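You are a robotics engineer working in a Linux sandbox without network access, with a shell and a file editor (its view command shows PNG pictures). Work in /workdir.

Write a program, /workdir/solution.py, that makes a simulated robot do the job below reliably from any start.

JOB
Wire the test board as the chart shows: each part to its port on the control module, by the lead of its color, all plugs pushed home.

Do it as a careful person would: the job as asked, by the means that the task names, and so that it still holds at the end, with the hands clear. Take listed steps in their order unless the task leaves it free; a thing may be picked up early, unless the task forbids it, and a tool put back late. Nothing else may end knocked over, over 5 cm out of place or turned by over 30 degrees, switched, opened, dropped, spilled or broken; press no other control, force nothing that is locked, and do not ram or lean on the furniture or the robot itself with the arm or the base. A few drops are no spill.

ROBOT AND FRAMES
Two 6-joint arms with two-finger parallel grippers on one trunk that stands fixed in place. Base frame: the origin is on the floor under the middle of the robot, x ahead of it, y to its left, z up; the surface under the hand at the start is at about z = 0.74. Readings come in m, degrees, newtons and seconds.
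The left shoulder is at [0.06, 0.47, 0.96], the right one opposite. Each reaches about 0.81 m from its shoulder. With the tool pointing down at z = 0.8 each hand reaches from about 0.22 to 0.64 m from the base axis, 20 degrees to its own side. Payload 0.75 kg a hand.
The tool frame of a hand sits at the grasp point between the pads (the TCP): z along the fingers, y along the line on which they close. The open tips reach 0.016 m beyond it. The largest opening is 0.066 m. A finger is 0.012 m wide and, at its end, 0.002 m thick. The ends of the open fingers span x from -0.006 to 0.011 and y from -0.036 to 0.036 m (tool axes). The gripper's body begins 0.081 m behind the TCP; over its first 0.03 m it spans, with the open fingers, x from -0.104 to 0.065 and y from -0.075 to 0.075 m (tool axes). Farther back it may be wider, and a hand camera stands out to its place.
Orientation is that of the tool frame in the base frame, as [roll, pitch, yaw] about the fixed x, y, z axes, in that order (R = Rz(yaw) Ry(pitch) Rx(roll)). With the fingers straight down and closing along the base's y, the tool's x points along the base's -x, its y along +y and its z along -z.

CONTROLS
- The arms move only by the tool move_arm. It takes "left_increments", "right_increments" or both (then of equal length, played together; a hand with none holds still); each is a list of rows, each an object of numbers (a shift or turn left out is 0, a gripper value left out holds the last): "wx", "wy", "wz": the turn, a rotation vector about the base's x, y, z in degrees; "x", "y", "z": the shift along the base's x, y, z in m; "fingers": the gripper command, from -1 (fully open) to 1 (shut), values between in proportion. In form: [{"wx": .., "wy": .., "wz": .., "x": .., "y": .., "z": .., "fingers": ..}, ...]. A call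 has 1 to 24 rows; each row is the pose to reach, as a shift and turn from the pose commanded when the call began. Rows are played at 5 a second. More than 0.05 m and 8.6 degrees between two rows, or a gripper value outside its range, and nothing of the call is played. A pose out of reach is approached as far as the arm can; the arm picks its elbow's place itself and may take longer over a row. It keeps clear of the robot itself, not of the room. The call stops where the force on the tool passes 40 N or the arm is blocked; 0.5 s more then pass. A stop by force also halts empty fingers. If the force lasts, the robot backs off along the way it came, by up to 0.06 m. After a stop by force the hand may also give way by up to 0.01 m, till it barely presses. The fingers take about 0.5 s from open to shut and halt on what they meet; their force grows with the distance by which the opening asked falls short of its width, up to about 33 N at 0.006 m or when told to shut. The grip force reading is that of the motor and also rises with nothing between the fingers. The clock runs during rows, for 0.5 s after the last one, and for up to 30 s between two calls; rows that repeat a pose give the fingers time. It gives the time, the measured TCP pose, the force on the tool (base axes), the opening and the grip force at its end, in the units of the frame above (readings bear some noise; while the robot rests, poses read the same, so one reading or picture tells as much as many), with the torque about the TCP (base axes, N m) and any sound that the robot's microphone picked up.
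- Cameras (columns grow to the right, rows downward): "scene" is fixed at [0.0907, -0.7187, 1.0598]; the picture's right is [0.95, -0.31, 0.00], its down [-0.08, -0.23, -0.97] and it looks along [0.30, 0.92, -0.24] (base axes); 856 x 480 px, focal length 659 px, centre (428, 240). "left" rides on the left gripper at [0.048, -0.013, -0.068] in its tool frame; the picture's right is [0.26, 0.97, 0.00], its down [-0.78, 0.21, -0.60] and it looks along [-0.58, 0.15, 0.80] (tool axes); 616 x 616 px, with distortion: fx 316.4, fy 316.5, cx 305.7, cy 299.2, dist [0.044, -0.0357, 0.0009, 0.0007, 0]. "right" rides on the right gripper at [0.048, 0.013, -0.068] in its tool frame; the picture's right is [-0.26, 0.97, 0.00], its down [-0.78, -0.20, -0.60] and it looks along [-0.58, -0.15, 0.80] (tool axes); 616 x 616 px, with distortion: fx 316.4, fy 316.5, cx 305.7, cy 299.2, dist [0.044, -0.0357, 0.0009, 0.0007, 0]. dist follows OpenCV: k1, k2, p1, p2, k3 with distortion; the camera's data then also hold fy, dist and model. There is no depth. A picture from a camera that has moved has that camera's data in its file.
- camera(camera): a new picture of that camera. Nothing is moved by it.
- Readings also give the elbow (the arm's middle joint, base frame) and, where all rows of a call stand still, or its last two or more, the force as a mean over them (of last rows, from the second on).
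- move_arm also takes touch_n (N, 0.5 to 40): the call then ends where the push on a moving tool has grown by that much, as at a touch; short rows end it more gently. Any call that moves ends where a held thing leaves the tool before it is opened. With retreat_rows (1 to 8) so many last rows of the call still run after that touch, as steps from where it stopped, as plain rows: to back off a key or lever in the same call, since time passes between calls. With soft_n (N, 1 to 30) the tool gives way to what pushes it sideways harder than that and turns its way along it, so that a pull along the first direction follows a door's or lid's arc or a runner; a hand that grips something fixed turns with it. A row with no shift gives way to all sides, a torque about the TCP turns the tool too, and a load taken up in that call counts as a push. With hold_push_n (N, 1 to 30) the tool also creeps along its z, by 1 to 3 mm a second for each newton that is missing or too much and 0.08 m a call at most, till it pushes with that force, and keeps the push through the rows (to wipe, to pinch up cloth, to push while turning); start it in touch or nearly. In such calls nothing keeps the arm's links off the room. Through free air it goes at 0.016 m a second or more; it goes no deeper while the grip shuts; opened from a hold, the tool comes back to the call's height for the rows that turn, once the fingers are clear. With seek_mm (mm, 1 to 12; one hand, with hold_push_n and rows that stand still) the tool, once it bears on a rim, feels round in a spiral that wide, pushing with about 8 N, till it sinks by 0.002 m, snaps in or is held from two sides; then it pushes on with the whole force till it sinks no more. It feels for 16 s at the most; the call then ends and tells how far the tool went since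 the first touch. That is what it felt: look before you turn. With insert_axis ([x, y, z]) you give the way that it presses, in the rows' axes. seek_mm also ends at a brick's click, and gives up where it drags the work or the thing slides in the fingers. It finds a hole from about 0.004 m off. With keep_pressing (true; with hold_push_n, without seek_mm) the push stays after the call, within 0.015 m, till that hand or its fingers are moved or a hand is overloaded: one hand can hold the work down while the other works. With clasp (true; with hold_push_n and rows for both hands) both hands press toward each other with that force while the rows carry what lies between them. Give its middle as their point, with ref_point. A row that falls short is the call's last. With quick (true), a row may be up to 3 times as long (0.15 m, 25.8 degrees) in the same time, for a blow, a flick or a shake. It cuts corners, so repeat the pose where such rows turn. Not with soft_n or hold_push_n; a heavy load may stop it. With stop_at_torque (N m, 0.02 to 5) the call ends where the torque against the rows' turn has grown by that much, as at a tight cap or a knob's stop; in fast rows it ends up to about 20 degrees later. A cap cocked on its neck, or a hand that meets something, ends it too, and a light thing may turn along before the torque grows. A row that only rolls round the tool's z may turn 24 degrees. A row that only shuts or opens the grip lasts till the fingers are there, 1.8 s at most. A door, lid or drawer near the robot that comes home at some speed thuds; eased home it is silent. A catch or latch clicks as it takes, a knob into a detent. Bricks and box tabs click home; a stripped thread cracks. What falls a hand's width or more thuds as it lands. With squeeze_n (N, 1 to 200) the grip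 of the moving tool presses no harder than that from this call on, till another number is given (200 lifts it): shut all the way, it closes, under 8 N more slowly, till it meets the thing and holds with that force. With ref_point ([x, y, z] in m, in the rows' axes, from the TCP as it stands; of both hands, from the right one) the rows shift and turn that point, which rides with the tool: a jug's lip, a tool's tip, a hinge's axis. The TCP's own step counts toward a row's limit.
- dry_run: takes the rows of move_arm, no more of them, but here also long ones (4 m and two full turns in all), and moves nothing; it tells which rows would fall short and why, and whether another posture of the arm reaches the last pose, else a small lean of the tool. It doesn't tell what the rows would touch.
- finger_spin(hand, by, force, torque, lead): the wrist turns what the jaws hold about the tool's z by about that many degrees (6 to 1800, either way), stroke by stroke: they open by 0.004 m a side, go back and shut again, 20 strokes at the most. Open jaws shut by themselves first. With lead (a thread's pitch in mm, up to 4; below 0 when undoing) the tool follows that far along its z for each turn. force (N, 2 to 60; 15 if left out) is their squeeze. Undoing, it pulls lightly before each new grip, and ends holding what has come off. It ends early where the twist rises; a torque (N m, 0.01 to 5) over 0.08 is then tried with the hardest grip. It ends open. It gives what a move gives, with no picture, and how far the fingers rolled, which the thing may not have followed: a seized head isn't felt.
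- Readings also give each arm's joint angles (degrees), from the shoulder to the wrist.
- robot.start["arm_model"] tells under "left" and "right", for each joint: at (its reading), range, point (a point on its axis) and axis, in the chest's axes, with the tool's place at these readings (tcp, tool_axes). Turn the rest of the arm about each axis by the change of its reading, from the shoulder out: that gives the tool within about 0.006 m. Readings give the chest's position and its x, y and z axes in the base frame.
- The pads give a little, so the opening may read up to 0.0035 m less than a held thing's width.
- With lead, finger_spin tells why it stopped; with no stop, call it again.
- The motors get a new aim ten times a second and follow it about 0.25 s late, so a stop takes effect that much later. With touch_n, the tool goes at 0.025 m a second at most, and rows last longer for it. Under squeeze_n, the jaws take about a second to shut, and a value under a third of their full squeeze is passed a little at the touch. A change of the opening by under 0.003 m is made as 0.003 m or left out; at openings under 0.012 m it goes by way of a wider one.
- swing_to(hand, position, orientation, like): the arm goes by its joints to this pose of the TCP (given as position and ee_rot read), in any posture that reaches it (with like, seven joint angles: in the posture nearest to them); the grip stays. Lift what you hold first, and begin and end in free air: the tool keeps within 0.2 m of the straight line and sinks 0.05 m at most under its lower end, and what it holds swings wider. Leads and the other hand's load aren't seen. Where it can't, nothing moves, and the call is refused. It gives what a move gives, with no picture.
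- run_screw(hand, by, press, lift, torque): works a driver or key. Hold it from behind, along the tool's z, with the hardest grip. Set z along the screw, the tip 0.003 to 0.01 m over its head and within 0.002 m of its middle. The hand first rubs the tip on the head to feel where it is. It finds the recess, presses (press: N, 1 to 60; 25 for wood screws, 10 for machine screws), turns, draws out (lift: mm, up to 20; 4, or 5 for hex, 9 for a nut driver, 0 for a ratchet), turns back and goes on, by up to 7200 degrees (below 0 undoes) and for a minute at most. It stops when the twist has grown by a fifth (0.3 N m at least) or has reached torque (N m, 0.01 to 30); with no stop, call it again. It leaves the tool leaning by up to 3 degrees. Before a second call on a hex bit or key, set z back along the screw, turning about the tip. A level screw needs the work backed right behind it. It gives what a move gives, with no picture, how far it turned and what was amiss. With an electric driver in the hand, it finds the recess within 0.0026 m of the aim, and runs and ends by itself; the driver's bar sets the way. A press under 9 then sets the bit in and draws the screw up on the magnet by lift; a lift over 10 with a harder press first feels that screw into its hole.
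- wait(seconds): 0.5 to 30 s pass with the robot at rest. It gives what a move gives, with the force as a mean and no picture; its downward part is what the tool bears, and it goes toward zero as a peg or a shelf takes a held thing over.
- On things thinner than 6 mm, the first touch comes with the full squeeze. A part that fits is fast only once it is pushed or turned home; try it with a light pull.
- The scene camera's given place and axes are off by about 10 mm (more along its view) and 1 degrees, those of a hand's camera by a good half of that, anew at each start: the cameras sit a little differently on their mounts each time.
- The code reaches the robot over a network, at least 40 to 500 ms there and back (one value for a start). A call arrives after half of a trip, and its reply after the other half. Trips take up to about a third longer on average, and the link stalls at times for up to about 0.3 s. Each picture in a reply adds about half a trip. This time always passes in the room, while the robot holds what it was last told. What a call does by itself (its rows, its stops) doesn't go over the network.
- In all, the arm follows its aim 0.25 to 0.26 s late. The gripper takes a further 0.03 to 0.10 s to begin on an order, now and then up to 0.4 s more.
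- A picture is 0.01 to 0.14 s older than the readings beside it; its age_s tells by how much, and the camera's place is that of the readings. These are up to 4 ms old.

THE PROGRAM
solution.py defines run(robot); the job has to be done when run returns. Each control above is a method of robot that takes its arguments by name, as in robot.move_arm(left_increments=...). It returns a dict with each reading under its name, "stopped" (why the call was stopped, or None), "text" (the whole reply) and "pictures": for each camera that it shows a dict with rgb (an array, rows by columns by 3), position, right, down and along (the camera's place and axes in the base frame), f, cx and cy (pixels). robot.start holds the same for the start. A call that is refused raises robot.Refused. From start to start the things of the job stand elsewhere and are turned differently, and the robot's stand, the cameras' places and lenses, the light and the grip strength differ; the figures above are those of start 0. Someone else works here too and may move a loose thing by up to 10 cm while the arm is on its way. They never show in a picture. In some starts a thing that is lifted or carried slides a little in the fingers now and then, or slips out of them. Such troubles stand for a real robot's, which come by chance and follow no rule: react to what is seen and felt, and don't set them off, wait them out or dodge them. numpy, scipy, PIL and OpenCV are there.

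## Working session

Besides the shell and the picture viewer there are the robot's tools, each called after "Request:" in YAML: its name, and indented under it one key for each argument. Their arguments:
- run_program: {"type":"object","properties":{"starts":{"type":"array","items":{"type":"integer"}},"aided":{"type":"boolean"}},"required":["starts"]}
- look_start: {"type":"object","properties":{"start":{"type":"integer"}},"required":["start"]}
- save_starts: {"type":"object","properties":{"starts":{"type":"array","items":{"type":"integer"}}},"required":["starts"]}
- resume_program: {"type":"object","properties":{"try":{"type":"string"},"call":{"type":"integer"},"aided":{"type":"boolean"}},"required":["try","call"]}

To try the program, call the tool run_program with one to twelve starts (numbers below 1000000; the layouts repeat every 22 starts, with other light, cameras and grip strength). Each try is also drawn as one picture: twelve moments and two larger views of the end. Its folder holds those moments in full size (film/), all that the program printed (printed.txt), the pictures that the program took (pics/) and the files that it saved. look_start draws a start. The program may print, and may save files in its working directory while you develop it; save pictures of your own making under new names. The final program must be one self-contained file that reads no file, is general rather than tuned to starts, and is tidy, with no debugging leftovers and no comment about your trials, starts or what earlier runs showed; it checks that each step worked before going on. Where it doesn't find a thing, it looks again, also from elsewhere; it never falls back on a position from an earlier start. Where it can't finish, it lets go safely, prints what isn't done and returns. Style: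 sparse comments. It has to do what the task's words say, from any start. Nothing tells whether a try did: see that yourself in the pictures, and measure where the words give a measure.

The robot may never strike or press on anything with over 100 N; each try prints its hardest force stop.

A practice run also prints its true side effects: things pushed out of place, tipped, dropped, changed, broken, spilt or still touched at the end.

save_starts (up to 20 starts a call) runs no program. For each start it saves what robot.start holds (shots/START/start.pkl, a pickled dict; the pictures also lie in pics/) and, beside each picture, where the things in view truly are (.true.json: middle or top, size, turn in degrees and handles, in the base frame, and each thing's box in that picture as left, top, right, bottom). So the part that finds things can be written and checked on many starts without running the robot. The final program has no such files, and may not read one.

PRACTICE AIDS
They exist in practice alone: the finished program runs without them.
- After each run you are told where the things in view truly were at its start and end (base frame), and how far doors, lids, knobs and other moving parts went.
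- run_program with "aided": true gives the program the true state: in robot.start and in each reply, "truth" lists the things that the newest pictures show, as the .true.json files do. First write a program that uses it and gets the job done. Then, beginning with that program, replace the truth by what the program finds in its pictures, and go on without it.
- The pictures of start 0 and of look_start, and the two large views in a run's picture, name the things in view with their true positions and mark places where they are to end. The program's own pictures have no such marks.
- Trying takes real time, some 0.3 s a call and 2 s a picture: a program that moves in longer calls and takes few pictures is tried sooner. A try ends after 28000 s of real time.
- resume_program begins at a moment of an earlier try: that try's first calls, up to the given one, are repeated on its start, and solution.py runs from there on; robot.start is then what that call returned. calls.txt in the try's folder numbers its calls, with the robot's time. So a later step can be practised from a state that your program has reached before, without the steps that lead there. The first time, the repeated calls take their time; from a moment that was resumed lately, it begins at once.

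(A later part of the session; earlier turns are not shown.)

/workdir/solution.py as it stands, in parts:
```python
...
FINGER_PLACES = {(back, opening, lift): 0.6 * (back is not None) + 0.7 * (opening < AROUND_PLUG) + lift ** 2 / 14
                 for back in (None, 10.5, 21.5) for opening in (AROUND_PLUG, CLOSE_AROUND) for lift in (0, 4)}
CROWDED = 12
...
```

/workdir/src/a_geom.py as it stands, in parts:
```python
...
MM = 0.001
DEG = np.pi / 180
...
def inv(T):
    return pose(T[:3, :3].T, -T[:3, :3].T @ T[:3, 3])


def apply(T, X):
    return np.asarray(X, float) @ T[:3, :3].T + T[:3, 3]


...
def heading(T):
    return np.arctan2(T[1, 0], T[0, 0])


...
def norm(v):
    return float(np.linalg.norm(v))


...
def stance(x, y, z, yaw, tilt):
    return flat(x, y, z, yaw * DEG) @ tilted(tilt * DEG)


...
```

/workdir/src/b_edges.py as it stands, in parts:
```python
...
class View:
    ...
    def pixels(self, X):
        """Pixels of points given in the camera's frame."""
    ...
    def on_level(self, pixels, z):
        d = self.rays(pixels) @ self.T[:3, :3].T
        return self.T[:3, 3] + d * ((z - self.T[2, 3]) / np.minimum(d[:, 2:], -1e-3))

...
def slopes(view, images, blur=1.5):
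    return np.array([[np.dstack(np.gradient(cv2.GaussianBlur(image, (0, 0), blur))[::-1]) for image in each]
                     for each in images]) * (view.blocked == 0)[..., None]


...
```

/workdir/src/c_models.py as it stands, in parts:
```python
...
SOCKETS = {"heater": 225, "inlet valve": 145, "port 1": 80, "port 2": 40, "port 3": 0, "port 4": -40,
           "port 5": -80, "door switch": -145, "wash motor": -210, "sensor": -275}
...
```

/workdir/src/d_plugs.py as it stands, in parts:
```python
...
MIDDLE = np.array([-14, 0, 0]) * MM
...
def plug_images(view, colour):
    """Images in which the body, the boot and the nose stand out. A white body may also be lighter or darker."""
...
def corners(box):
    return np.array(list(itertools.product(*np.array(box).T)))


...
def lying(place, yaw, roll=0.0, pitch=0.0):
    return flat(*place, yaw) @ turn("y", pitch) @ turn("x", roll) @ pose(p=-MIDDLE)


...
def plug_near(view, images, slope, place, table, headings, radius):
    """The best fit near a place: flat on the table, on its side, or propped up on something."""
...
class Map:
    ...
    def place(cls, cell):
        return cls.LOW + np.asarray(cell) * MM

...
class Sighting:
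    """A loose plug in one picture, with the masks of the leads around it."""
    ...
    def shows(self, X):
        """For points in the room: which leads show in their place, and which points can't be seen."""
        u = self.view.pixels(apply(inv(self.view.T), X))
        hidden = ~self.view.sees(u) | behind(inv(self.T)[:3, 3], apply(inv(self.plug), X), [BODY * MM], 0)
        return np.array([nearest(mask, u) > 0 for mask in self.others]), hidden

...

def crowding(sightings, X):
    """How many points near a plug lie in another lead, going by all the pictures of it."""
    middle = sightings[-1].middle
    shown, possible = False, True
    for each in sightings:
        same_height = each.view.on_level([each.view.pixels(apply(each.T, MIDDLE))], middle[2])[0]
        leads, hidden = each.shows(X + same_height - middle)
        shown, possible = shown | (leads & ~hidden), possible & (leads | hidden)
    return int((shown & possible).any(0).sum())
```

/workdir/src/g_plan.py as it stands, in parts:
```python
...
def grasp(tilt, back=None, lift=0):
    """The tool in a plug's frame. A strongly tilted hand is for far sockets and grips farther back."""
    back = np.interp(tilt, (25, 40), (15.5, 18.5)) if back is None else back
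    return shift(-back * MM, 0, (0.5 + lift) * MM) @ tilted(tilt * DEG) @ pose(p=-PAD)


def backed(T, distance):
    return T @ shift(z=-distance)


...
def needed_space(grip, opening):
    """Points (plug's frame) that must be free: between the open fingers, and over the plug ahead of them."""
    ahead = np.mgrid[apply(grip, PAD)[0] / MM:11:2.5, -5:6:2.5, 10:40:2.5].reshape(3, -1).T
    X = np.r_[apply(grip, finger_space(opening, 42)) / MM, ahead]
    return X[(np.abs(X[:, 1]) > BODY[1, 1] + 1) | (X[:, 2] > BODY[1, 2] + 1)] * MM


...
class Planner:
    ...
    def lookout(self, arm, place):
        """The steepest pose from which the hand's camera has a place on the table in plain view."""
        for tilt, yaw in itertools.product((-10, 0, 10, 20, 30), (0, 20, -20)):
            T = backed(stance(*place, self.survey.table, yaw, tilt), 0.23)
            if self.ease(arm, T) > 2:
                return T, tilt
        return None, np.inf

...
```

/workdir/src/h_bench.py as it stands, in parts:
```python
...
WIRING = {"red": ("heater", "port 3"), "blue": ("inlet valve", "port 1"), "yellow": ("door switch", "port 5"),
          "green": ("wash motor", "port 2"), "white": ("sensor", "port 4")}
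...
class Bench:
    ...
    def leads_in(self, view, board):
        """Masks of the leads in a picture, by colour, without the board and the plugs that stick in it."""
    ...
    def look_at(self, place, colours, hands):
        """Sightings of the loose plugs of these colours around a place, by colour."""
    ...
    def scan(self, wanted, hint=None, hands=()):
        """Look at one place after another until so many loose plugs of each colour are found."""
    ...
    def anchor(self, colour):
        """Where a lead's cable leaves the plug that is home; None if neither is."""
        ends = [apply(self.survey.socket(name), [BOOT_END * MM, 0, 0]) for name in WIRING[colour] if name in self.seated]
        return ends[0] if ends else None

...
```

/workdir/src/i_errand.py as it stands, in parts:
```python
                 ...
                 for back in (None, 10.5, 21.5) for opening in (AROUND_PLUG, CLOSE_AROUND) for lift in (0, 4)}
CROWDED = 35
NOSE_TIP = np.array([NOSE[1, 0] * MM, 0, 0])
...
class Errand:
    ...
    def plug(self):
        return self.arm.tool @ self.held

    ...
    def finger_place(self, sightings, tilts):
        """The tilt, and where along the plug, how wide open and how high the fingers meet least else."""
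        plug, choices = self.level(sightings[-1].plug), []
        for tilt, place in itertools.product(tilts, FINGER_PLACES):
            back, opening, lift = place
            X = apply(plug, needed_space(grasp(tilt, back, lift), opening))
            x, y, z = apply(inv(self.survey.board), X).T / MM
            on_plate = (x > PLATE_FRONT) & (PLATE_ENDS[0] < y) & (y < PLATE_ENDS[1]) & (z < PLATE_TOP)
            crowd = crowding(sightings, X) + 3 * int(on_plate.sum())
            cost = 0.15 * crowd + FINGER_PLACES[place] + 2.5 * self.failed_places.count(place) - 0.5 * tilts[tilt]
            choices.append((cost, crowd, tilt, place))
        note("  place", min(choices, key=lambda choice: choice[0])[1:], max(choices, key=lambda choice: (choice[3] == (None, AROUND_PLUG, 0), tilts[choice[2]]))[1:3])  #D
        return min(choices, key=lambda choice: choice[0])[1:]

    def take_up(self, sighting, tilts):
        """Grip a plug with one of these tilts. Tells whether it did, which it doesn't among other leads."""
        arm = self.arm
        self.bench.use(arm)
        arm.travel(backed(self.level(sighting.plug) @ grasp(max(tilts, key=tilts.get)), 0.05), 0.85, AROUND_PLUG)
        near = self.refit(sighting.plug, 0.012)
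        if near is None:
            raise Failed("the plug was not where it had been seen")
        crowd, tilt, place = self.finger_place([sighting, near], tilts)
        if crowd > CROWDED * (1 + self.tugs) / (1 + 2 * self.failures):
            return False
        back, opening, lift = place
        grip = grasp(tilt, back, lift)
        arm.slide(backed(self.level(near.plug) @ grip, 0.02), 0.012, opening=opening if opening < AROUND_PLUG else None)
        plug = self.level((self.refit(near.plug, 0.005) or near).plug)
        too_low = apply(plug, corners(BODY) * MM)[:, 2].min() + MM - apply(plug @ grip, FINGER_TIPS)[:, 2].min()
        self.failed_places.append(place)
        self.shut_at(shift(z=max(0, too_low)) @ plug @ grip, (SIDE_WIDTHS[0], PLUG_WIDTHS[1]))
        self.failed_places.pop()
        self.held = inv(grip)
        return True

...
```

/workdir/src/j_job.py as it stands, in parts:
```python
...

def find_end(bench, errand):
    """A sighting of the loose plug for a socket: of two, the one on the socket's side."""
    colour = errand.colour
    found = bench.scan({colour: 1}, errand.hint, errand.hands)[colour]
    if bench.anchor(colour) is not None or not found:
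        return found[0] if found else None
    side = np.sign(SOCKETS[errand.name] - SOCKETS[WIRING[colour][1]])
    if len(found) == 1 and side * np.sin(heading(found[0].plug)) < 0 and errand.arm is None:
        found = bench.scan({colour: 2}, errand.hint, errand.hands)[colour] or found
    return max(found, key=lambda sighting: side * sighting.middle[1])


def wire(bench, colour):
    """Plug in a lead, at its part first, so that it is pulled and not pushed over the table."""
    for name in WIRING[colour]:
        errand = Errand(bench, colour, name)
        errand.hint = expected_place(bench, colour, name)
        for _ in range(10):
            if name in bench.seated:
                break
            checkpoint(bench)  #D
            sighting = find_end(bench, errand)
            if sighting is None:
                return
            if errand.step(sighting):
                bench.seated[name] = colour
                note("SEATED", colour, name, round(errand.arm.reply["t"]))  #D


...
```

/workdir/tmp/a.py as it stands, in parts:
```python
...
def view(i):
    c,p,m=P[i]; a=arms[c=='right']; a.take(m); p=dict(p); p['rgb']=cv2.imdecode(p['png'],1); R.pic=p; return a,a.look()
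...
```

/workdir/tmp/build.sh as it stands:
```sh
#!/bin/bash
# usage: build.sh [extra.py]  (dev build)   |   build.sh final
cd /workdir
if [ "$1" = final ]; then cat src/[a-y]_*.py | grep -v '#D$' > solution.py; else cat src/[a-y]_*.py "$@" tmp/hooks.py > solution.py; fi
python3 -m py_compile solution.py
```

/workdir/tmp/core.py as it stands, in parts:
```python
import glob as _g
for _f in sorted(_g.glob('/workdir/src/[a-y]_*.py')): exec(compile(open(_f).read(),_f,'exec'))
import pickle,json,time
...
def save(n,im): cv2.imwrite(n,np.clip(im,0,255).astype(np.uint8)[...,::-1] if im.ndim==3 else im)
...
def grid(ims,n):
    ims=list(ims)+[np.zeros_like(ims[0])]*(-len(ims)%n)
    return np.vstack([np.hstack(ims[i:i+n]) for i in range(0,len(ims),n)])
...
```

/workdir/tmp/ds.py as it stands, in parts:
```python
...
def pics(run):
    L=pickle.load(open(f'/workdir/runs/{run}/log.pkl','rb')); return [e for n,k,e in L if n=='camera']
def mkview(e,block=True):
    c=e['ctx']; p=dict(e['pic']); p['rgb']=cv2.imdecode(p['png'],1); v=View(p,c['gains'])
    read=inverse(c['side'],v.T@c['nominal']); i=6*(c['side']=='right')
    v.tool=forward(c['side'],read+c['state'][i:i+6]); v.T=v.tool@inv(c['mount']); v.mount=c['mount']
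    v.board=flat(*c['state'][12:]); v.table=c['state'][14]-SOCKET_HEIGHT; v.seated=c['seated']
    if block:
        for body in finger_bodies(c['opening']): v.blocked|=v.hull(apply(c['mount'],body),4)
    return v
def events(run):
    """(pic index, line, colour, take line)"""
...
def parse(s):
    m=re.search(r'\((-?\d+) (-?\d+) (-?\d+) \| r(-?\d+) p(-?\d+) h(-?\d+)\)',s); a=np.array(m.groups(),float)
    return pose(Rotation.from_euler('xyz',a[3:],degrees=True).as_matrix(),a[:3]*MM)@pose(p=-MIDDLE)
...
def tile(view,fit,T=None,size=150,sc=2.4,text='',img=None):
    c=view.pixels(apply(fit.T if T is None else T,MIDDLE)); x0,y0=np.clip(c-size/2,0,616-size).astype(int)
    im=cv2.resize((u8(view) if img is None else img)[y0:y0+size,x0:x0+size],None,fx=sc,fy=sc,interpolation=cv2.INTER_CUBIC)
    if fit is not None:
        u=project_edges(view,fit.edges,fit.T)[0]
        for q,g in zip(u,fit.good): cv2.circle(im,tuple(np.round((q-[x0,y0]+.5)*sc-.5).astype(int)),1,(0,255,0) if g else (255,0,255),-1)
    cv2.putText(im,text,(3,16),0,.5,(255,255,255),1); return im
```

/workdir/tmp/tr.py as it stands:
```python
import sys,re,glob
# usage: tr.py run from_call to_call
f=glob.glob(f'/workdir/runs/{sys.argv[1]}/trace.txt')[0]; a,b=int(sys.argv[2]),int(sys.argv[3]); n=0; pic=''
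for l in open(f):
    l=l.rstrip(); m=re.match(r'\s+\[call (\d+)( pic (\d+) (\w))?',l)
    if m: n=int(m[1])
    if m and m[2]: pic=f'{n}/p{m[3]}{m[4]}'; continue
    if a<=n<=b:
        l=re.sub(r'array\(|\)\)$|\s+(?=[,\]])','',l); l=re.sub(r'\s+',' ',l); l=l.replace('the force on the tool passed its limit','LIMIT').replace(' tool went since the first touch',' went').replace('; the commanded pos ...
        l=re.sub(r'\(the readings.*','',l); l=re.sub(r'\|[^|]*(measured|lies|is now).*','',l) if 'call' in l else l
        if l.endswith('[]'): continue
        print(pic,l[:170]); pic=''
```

View /workdir/tmp/v.png

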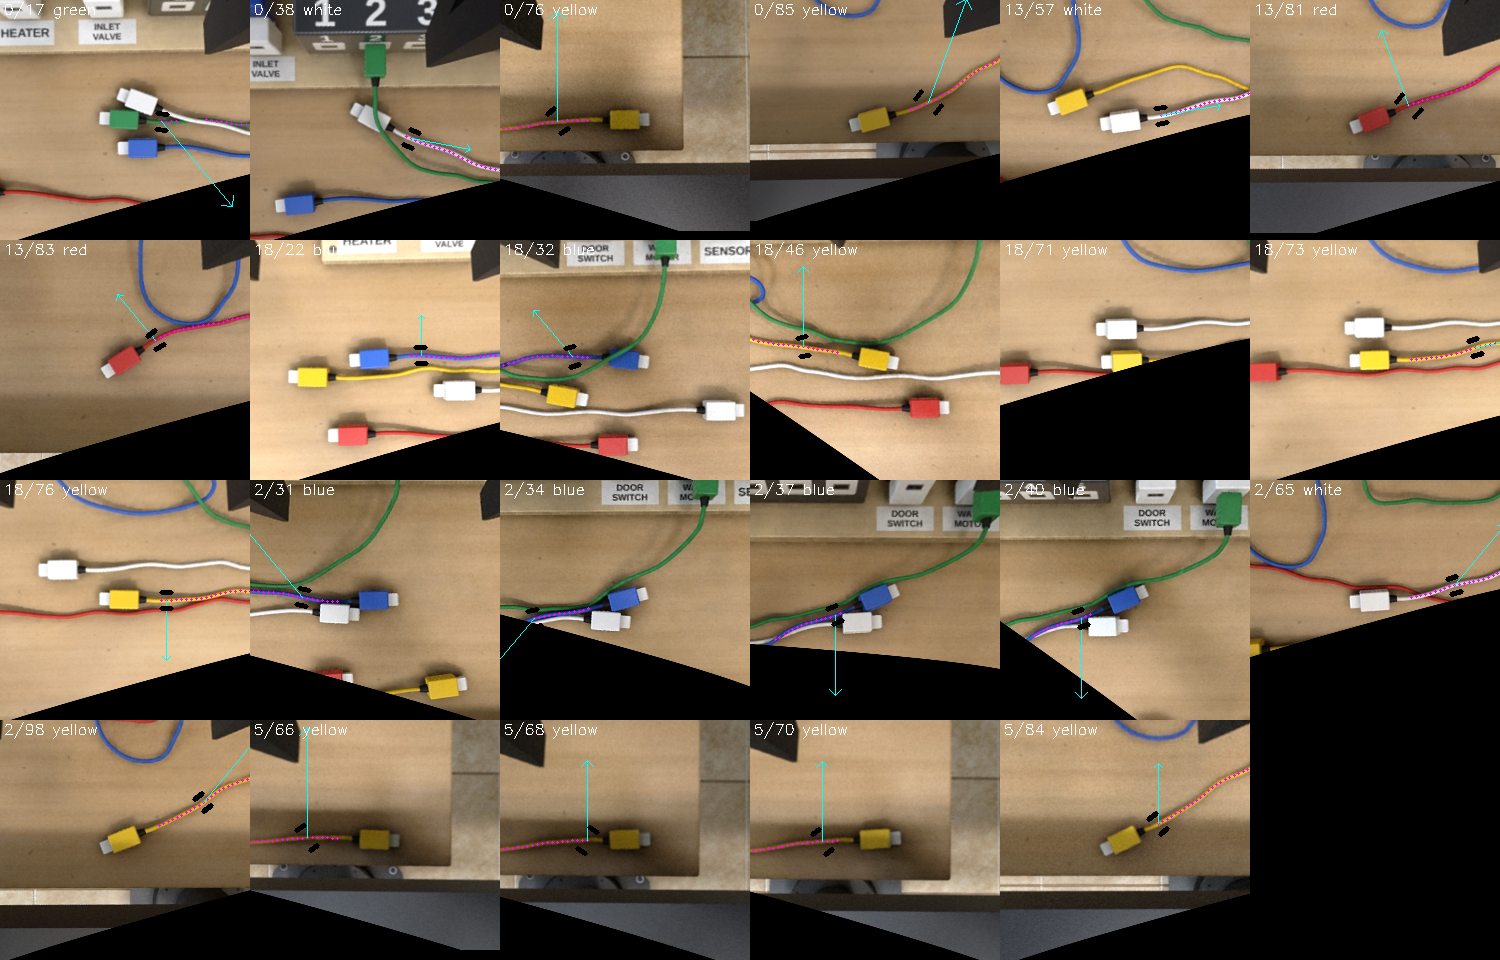

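```bash
cd /workdir && for r in 0 13 18 2 5 8; do python3 tmp/tr.py 016_start$r 0 999 | grep -A4 "  place (\([1-9]\)" | grep "place\|tug\|grip\|FAIL" | cut -c1-62 | paste -sd' ' | sed 's/  */ /g; s/ place/\nplace/g' | cut -c1-110| sed "s/^/$r: /"; done
```

```text
0: 
0: place (76, 10, (10.5, 0.0245, 0)) (370, 20) tug green (389 254 743 | r0 p-0 h87) left [387. 217. 735.] y
0: place (1, 15, (10.5, 0.03, 0)) (28, 20) grip 0.0169
0: place (132, 25, (None, 0.03, 0)) (141, 20) tug white (427 164 746 | r0 p5 h62) left [404. 117. 736.] ya grip 0
13: 
13: place (1, 20, (None, 0.0245, 0)) (30, 20) grip 0.0168
13: place (1, 20, (None, 0.03, 0)) (1, 20) grip 0.0168
13: place (1, 20, (10.5, 0.03, 0)) (13, 20) grip 0.0172
13: place (67, 40, (10.5, 0.0245, 0)) (174, 40) tug white (278 47 742 | r1 p-1 h98) left [282. 10. 734.] yaw grip 
13: place (1, 35, (21.5, 0.03, 0)) (10, 35) grip 0.0172
13: place (11, 30, (10.5, 0.0245, 4)) (96, 40) grip 0.0168
18: 
18: place (110, 10, (None, 0.0245, 0)) (172, 20) tug blue (408 293 743 | r-0 p-1 h94) left [410. 226. 734.] y grip
18: place (124, 10, (21.5, 0.03, 4)) (178, 5) tug blue (428 -95 742 | r1 p-1 h-97) left [432. -19. 734.] y
18: place (48, -5, (10.5, 0.0245, 0)) (156, 0) tug yellow (393 -37 743 | r0 p-1 h-100) left [410. 73. 735.] grip 0
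18: place (308, 10, (21.5, 0.03, 0)) (331, 20) FAILED yellow port 5 the cable can't be reached
18: place (85, -5, (10.5, 0.03, 4)) (188, 20) tug yellow (348 207 745 | r-0 p-1 h92) left [361. 101. 735.] grip 0.
18: place (203, 20, (10.5, 0.03, 4)) (218, 20) tug yellow (350 152 744 | r-2 p-1 h89) left [350. 100. 735.] grip 0
2: 
2: place (16, 35, (10.5, 0.0245, 0)) (53, 35) tug blue (339 -122 740 | r4 p-9 h-89) left [341. -51. 735.]
2: place (156, 10, (10.5, 0.0245, 0)) (348, 20) tug blue (370 -73 742 | r-1 p-12 h-75) left [355. -3. 735.] grip 
2: place (155, 15, (10.5, 0.03, 4)) (264, 20) tug blue (396 -49 741 | r1 p-7 h-68) right [380. -10. 735.] FAILED 
2: place (103, 20, (10.5, 0.03, 4)) (241, 25) tug blue (396 -50 747 | r97 p-1 h-67) right [377. -6. 735.]
2: place (270, 30, (21.5, 0.0245, 0)) (304, 30) tug white (270 88 744 | r0 p0 h94) right [285. -2. 735.] yaw
2: place (13, -20, (10.5, 0.0245, 4)) (201, 15) grip 0.017
5: 
8: 
8: place (12, 30, (10.5, 0.0245, 4)) (111, 40) grip 0.0168
```

```bash
cd /workdir && cat > tmp/ed.py <<'EOF'
def sub(f,old,new):
    s=open(f).read(); assert s.count(old)==1,(f,old[:50],s.count(old)); open(f,'w').write(s.replace(old,new))
def between(f,a,b,new):
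    s=open(f).read(); i=s.index(a); j=s.index(b,i) if b else len(s); open(f,'w').write(s[:i]+new+s[j:])
A,B,C,D,E,F,G,H,I,J=['/workdir/src/'+n+'.py' for n in 'a_geom b_edges c_models d_plugs e_arm f_room g_plan h_bench i_errand j_job'.split()]
EOF
python3 - <<'EOF'
exec(open('/workdir/tmp/ed.py').read())
between(D,'def crowding',None,'''def crowding(sightings, plug, X):
    """How much of other leads may lie at these points (plug's frame), going by all the pictures of the plug.

    Beside the plug the pictures tell little of a lead's height, and most lie low.
    """
    middle = sightings[-1].middle
    shown, possible = False, True
    for each in sightings:
        same_height = each.view.on_level([each.view.pixels(apply(each.T, MIDDLE))], middle[2])[0]
        leads, hidden = each.shows(apply(plug, X) + same_height - middle)
        shown, possible = shown | (leads & ~hidden), possible & (leads | hidden)
    weights = np.select([np.abs(X[:, 1]) < 0.006, X[:, 2] < -0.001], [3, 1.5], 0.25)
    return float(weights @ (shown & possible).any(0))
''')
sub(I,'''            X = apply(plug, needed_space(grasp(tilt, back, lift), opening))
            x, y, z = apply(inv(self.survey.board), X).T / MM
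''','''            X = needed_space(grasp(tilt, back, lift), opening)
            x, y, z = apply(inv(self.survey.board) @ plug, X).T / MM
''')
sub(I,'crowd = crowding(sightings, X) + 3 * int(on_plate.sum())','crowd = crowding(sightings, plug, X) + 3 * int(on_plate.sum())')
sub(I,'cost = 0.15 * crowd +','cost = np.sqrt(crowd) +')
sub(G,'T = backed(stance(*place, self.survey.table, yaw, tilt), 0.23)','T = backed(stance(place[0] - 0.02, place[1], self.survey.table, yaw, tilt), 0.23)')
EOF
cat > tmp/h4.py <<'EOF'
exec(open('/workdir/tmp/ds.py').read())
import sys,glob
ims=[]
class B: pass
def sight(e,col,plug,radius):
    v=mkview(e); b=B(); b.seated=v.seated; masks=Bench.leads_in(b,v,inv(v.T)@v.board); images=plug_images(v,col)
    f=plug_near(v,images,slopes(v,images),apply(plug,MIDDLE),v.table,heading(plug)+np.arange(-18,19,6)*DEG,radius)
    return Sighting(v,f,masks,col)
out=[]
for run in [d.split('/')[-1] for a in sys.argv[1:] for d in sorted(glob.glob(f'/workdir/runs/{a}*'))]:
    P=pics(run); plug=None; first=False; ev=events(run)
    for n,(i,l,take) in enumerate(ev):
        if l.startswith('take') and 'None' not in l: plug=parse(l); li=i; first=True; tilt=int(take.split(')')[1].split()[1])
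        if not l.startswith('refit') or not first: continue
        first=False; col=take.split()[1]
        if run>='016' and ev[n+1][1].endswith('(0, %d)'%tilt): continue
        S=[sight(P[li],col,plug,.006),sight(P[i],col,plug,.012)]
        W=S[-1].plug; W=lying(apply(W,MIDDLE),heading(W),0,-np.arcsin(W[2,0]))
        c={p:crowding(S,W,needed_space(grasp(tilt,p[0],p[2]),p[1])) for p in FINGER_PLACES}
        k=min(c,key=lambda p:np.sqrt(c[p])+FINGER_PLACES[p]); c0=c[None,.03,0]
        if c0>8: out.append((c[k],np.hstack([tile(S[0].view,None,S[0].T,size=110,sc=1.6,text=f'{run[1:3]}.{run[9:]}/{i} {col[0]} {c[k]:.0f}'),tile(S[1].view,None,S[1].T,size=220,sc=.8,text=f'{k[0]} {k[1]*1e3:.0f} {k[2]}')])))
save('tmp/v.png',grid([o[1] for o in sorted(out,key=lambda o:-o[0])][:32],4))
EOF
time python3 tmp/h4.py 015_start13 016
```

```text
real	0m39.425s
user	0m39.052s
sys	0m0.632s
```

View /workdir/tmp/v.png

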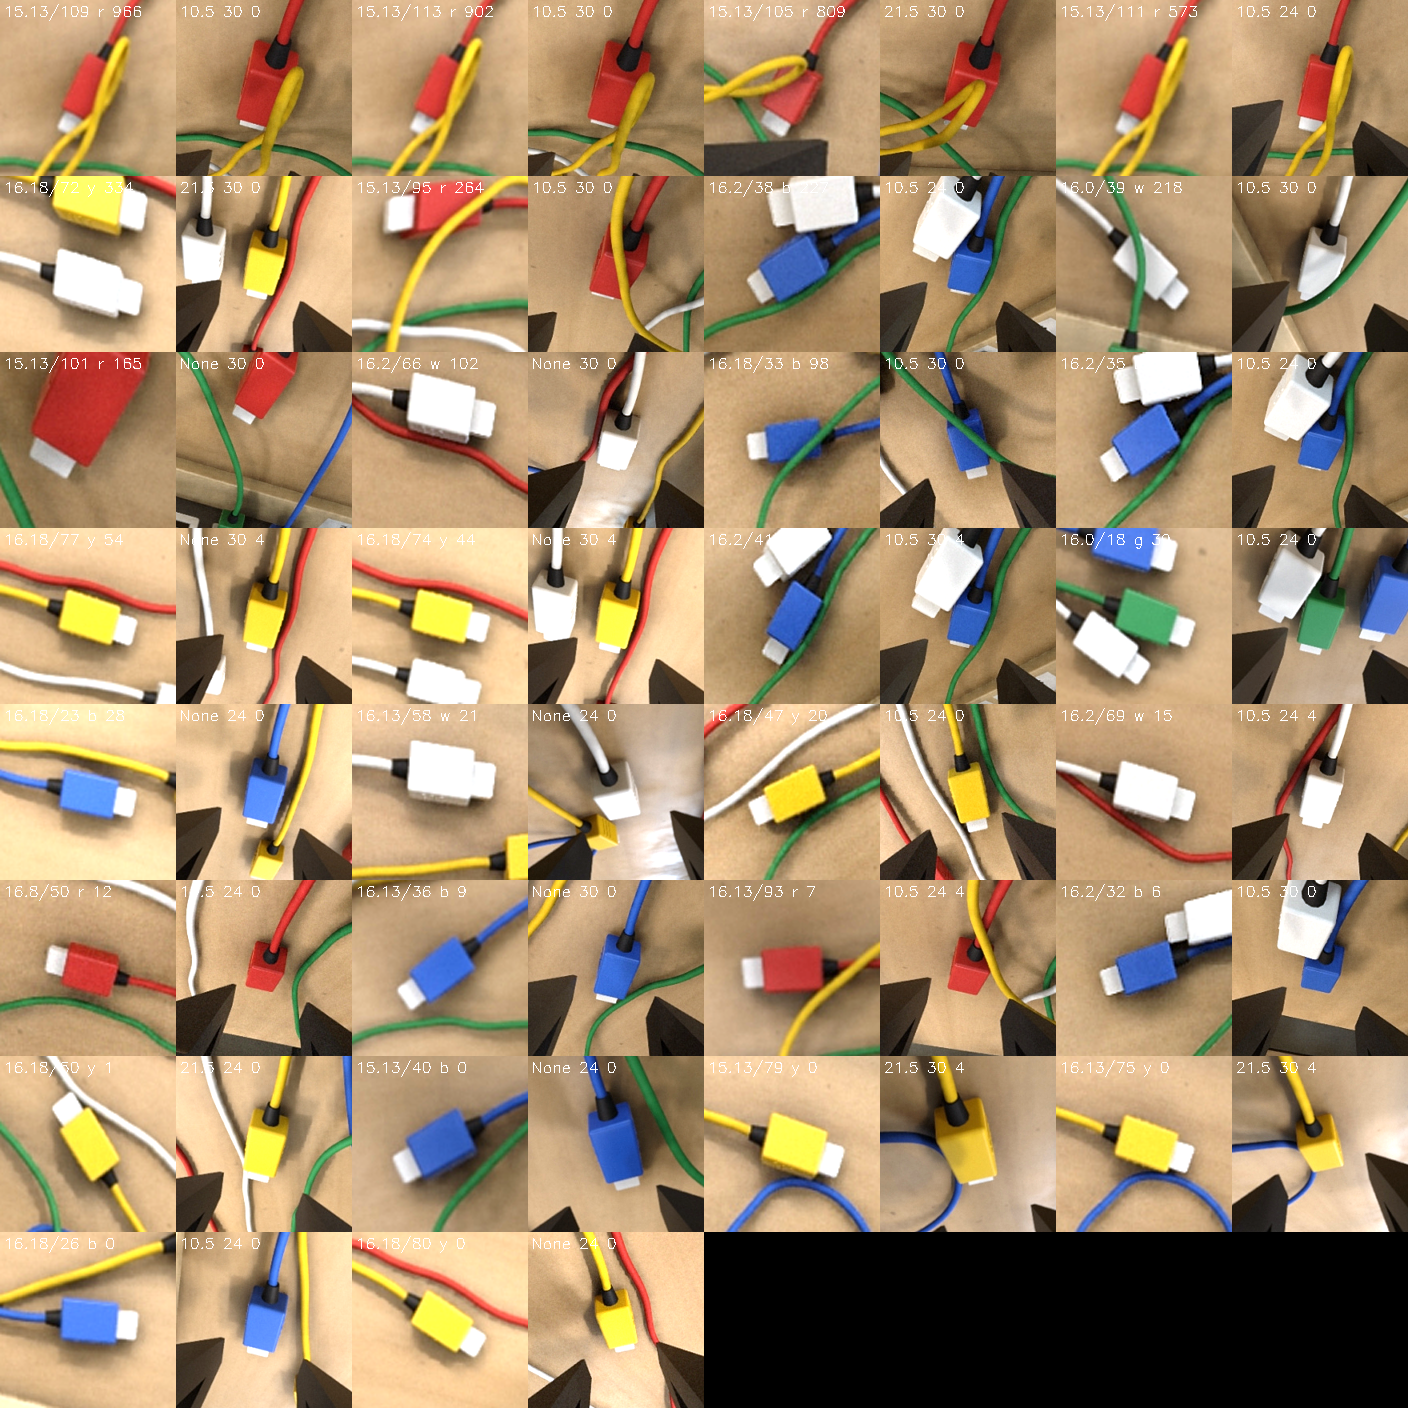

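```bash
cd /workdir && python3 - <<'EOF'
exec(open('/workdir/tmp/ed.py').read())
sub(I,'CROWDED = 35','CROWDED = 65')
sub(I,'if crowd > CROWDED * (1 + self.tugs) / (1 + 2 * self.failures):','if crowd > CROWDED * (1 + self.tugs / 2) / (1 + 2 * self.failures):')
between(J,'def find_end','def wire','''def find_end(bench, errand):
    """A sighting of the loose plug for a socket, well in view: of two, the one on the socket's side."""
    colour = errand.colour
    side = np.sign(SOCKETS[errand.name] - SOCKETS[WIRING[colour][1]])
    found = bench.scan({colour: 1}, errand.hint, errand.hands)[colour]
    if len(found) == 1 and side * np.sin(heading(found[0].plug)) < 0 and errand.arm is None and bench.anchor(colour) is None:
        found = bench.scan({colour: 2}, errand.hint, errand.hands)[colour] or found
    if not found:
        return None
    if errand.arm is None:
        best = max(found, key=lambda sighting: side * sighting.middle[1])
    else:
        best = min(found, key=lambda sighting: norm(sighting.middle[:2] - errand.hint))
    if best.shows(apply(best.plug, corners([[-75, -28, 0], [15, 28, 0]]) * MM))[1].any():
        again = bench.look_at(best.middle[:2], [colour], errand.hands).get(colour, [])
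        best = next((sighting for sighting in again if norm(sighting.middle - best.middle) < 0.03), best)
    return best


''')
EOF
tmp/build.sh && rm -rf old/src_017 && cp -r src old/src_017
```

```text
(no output)
```

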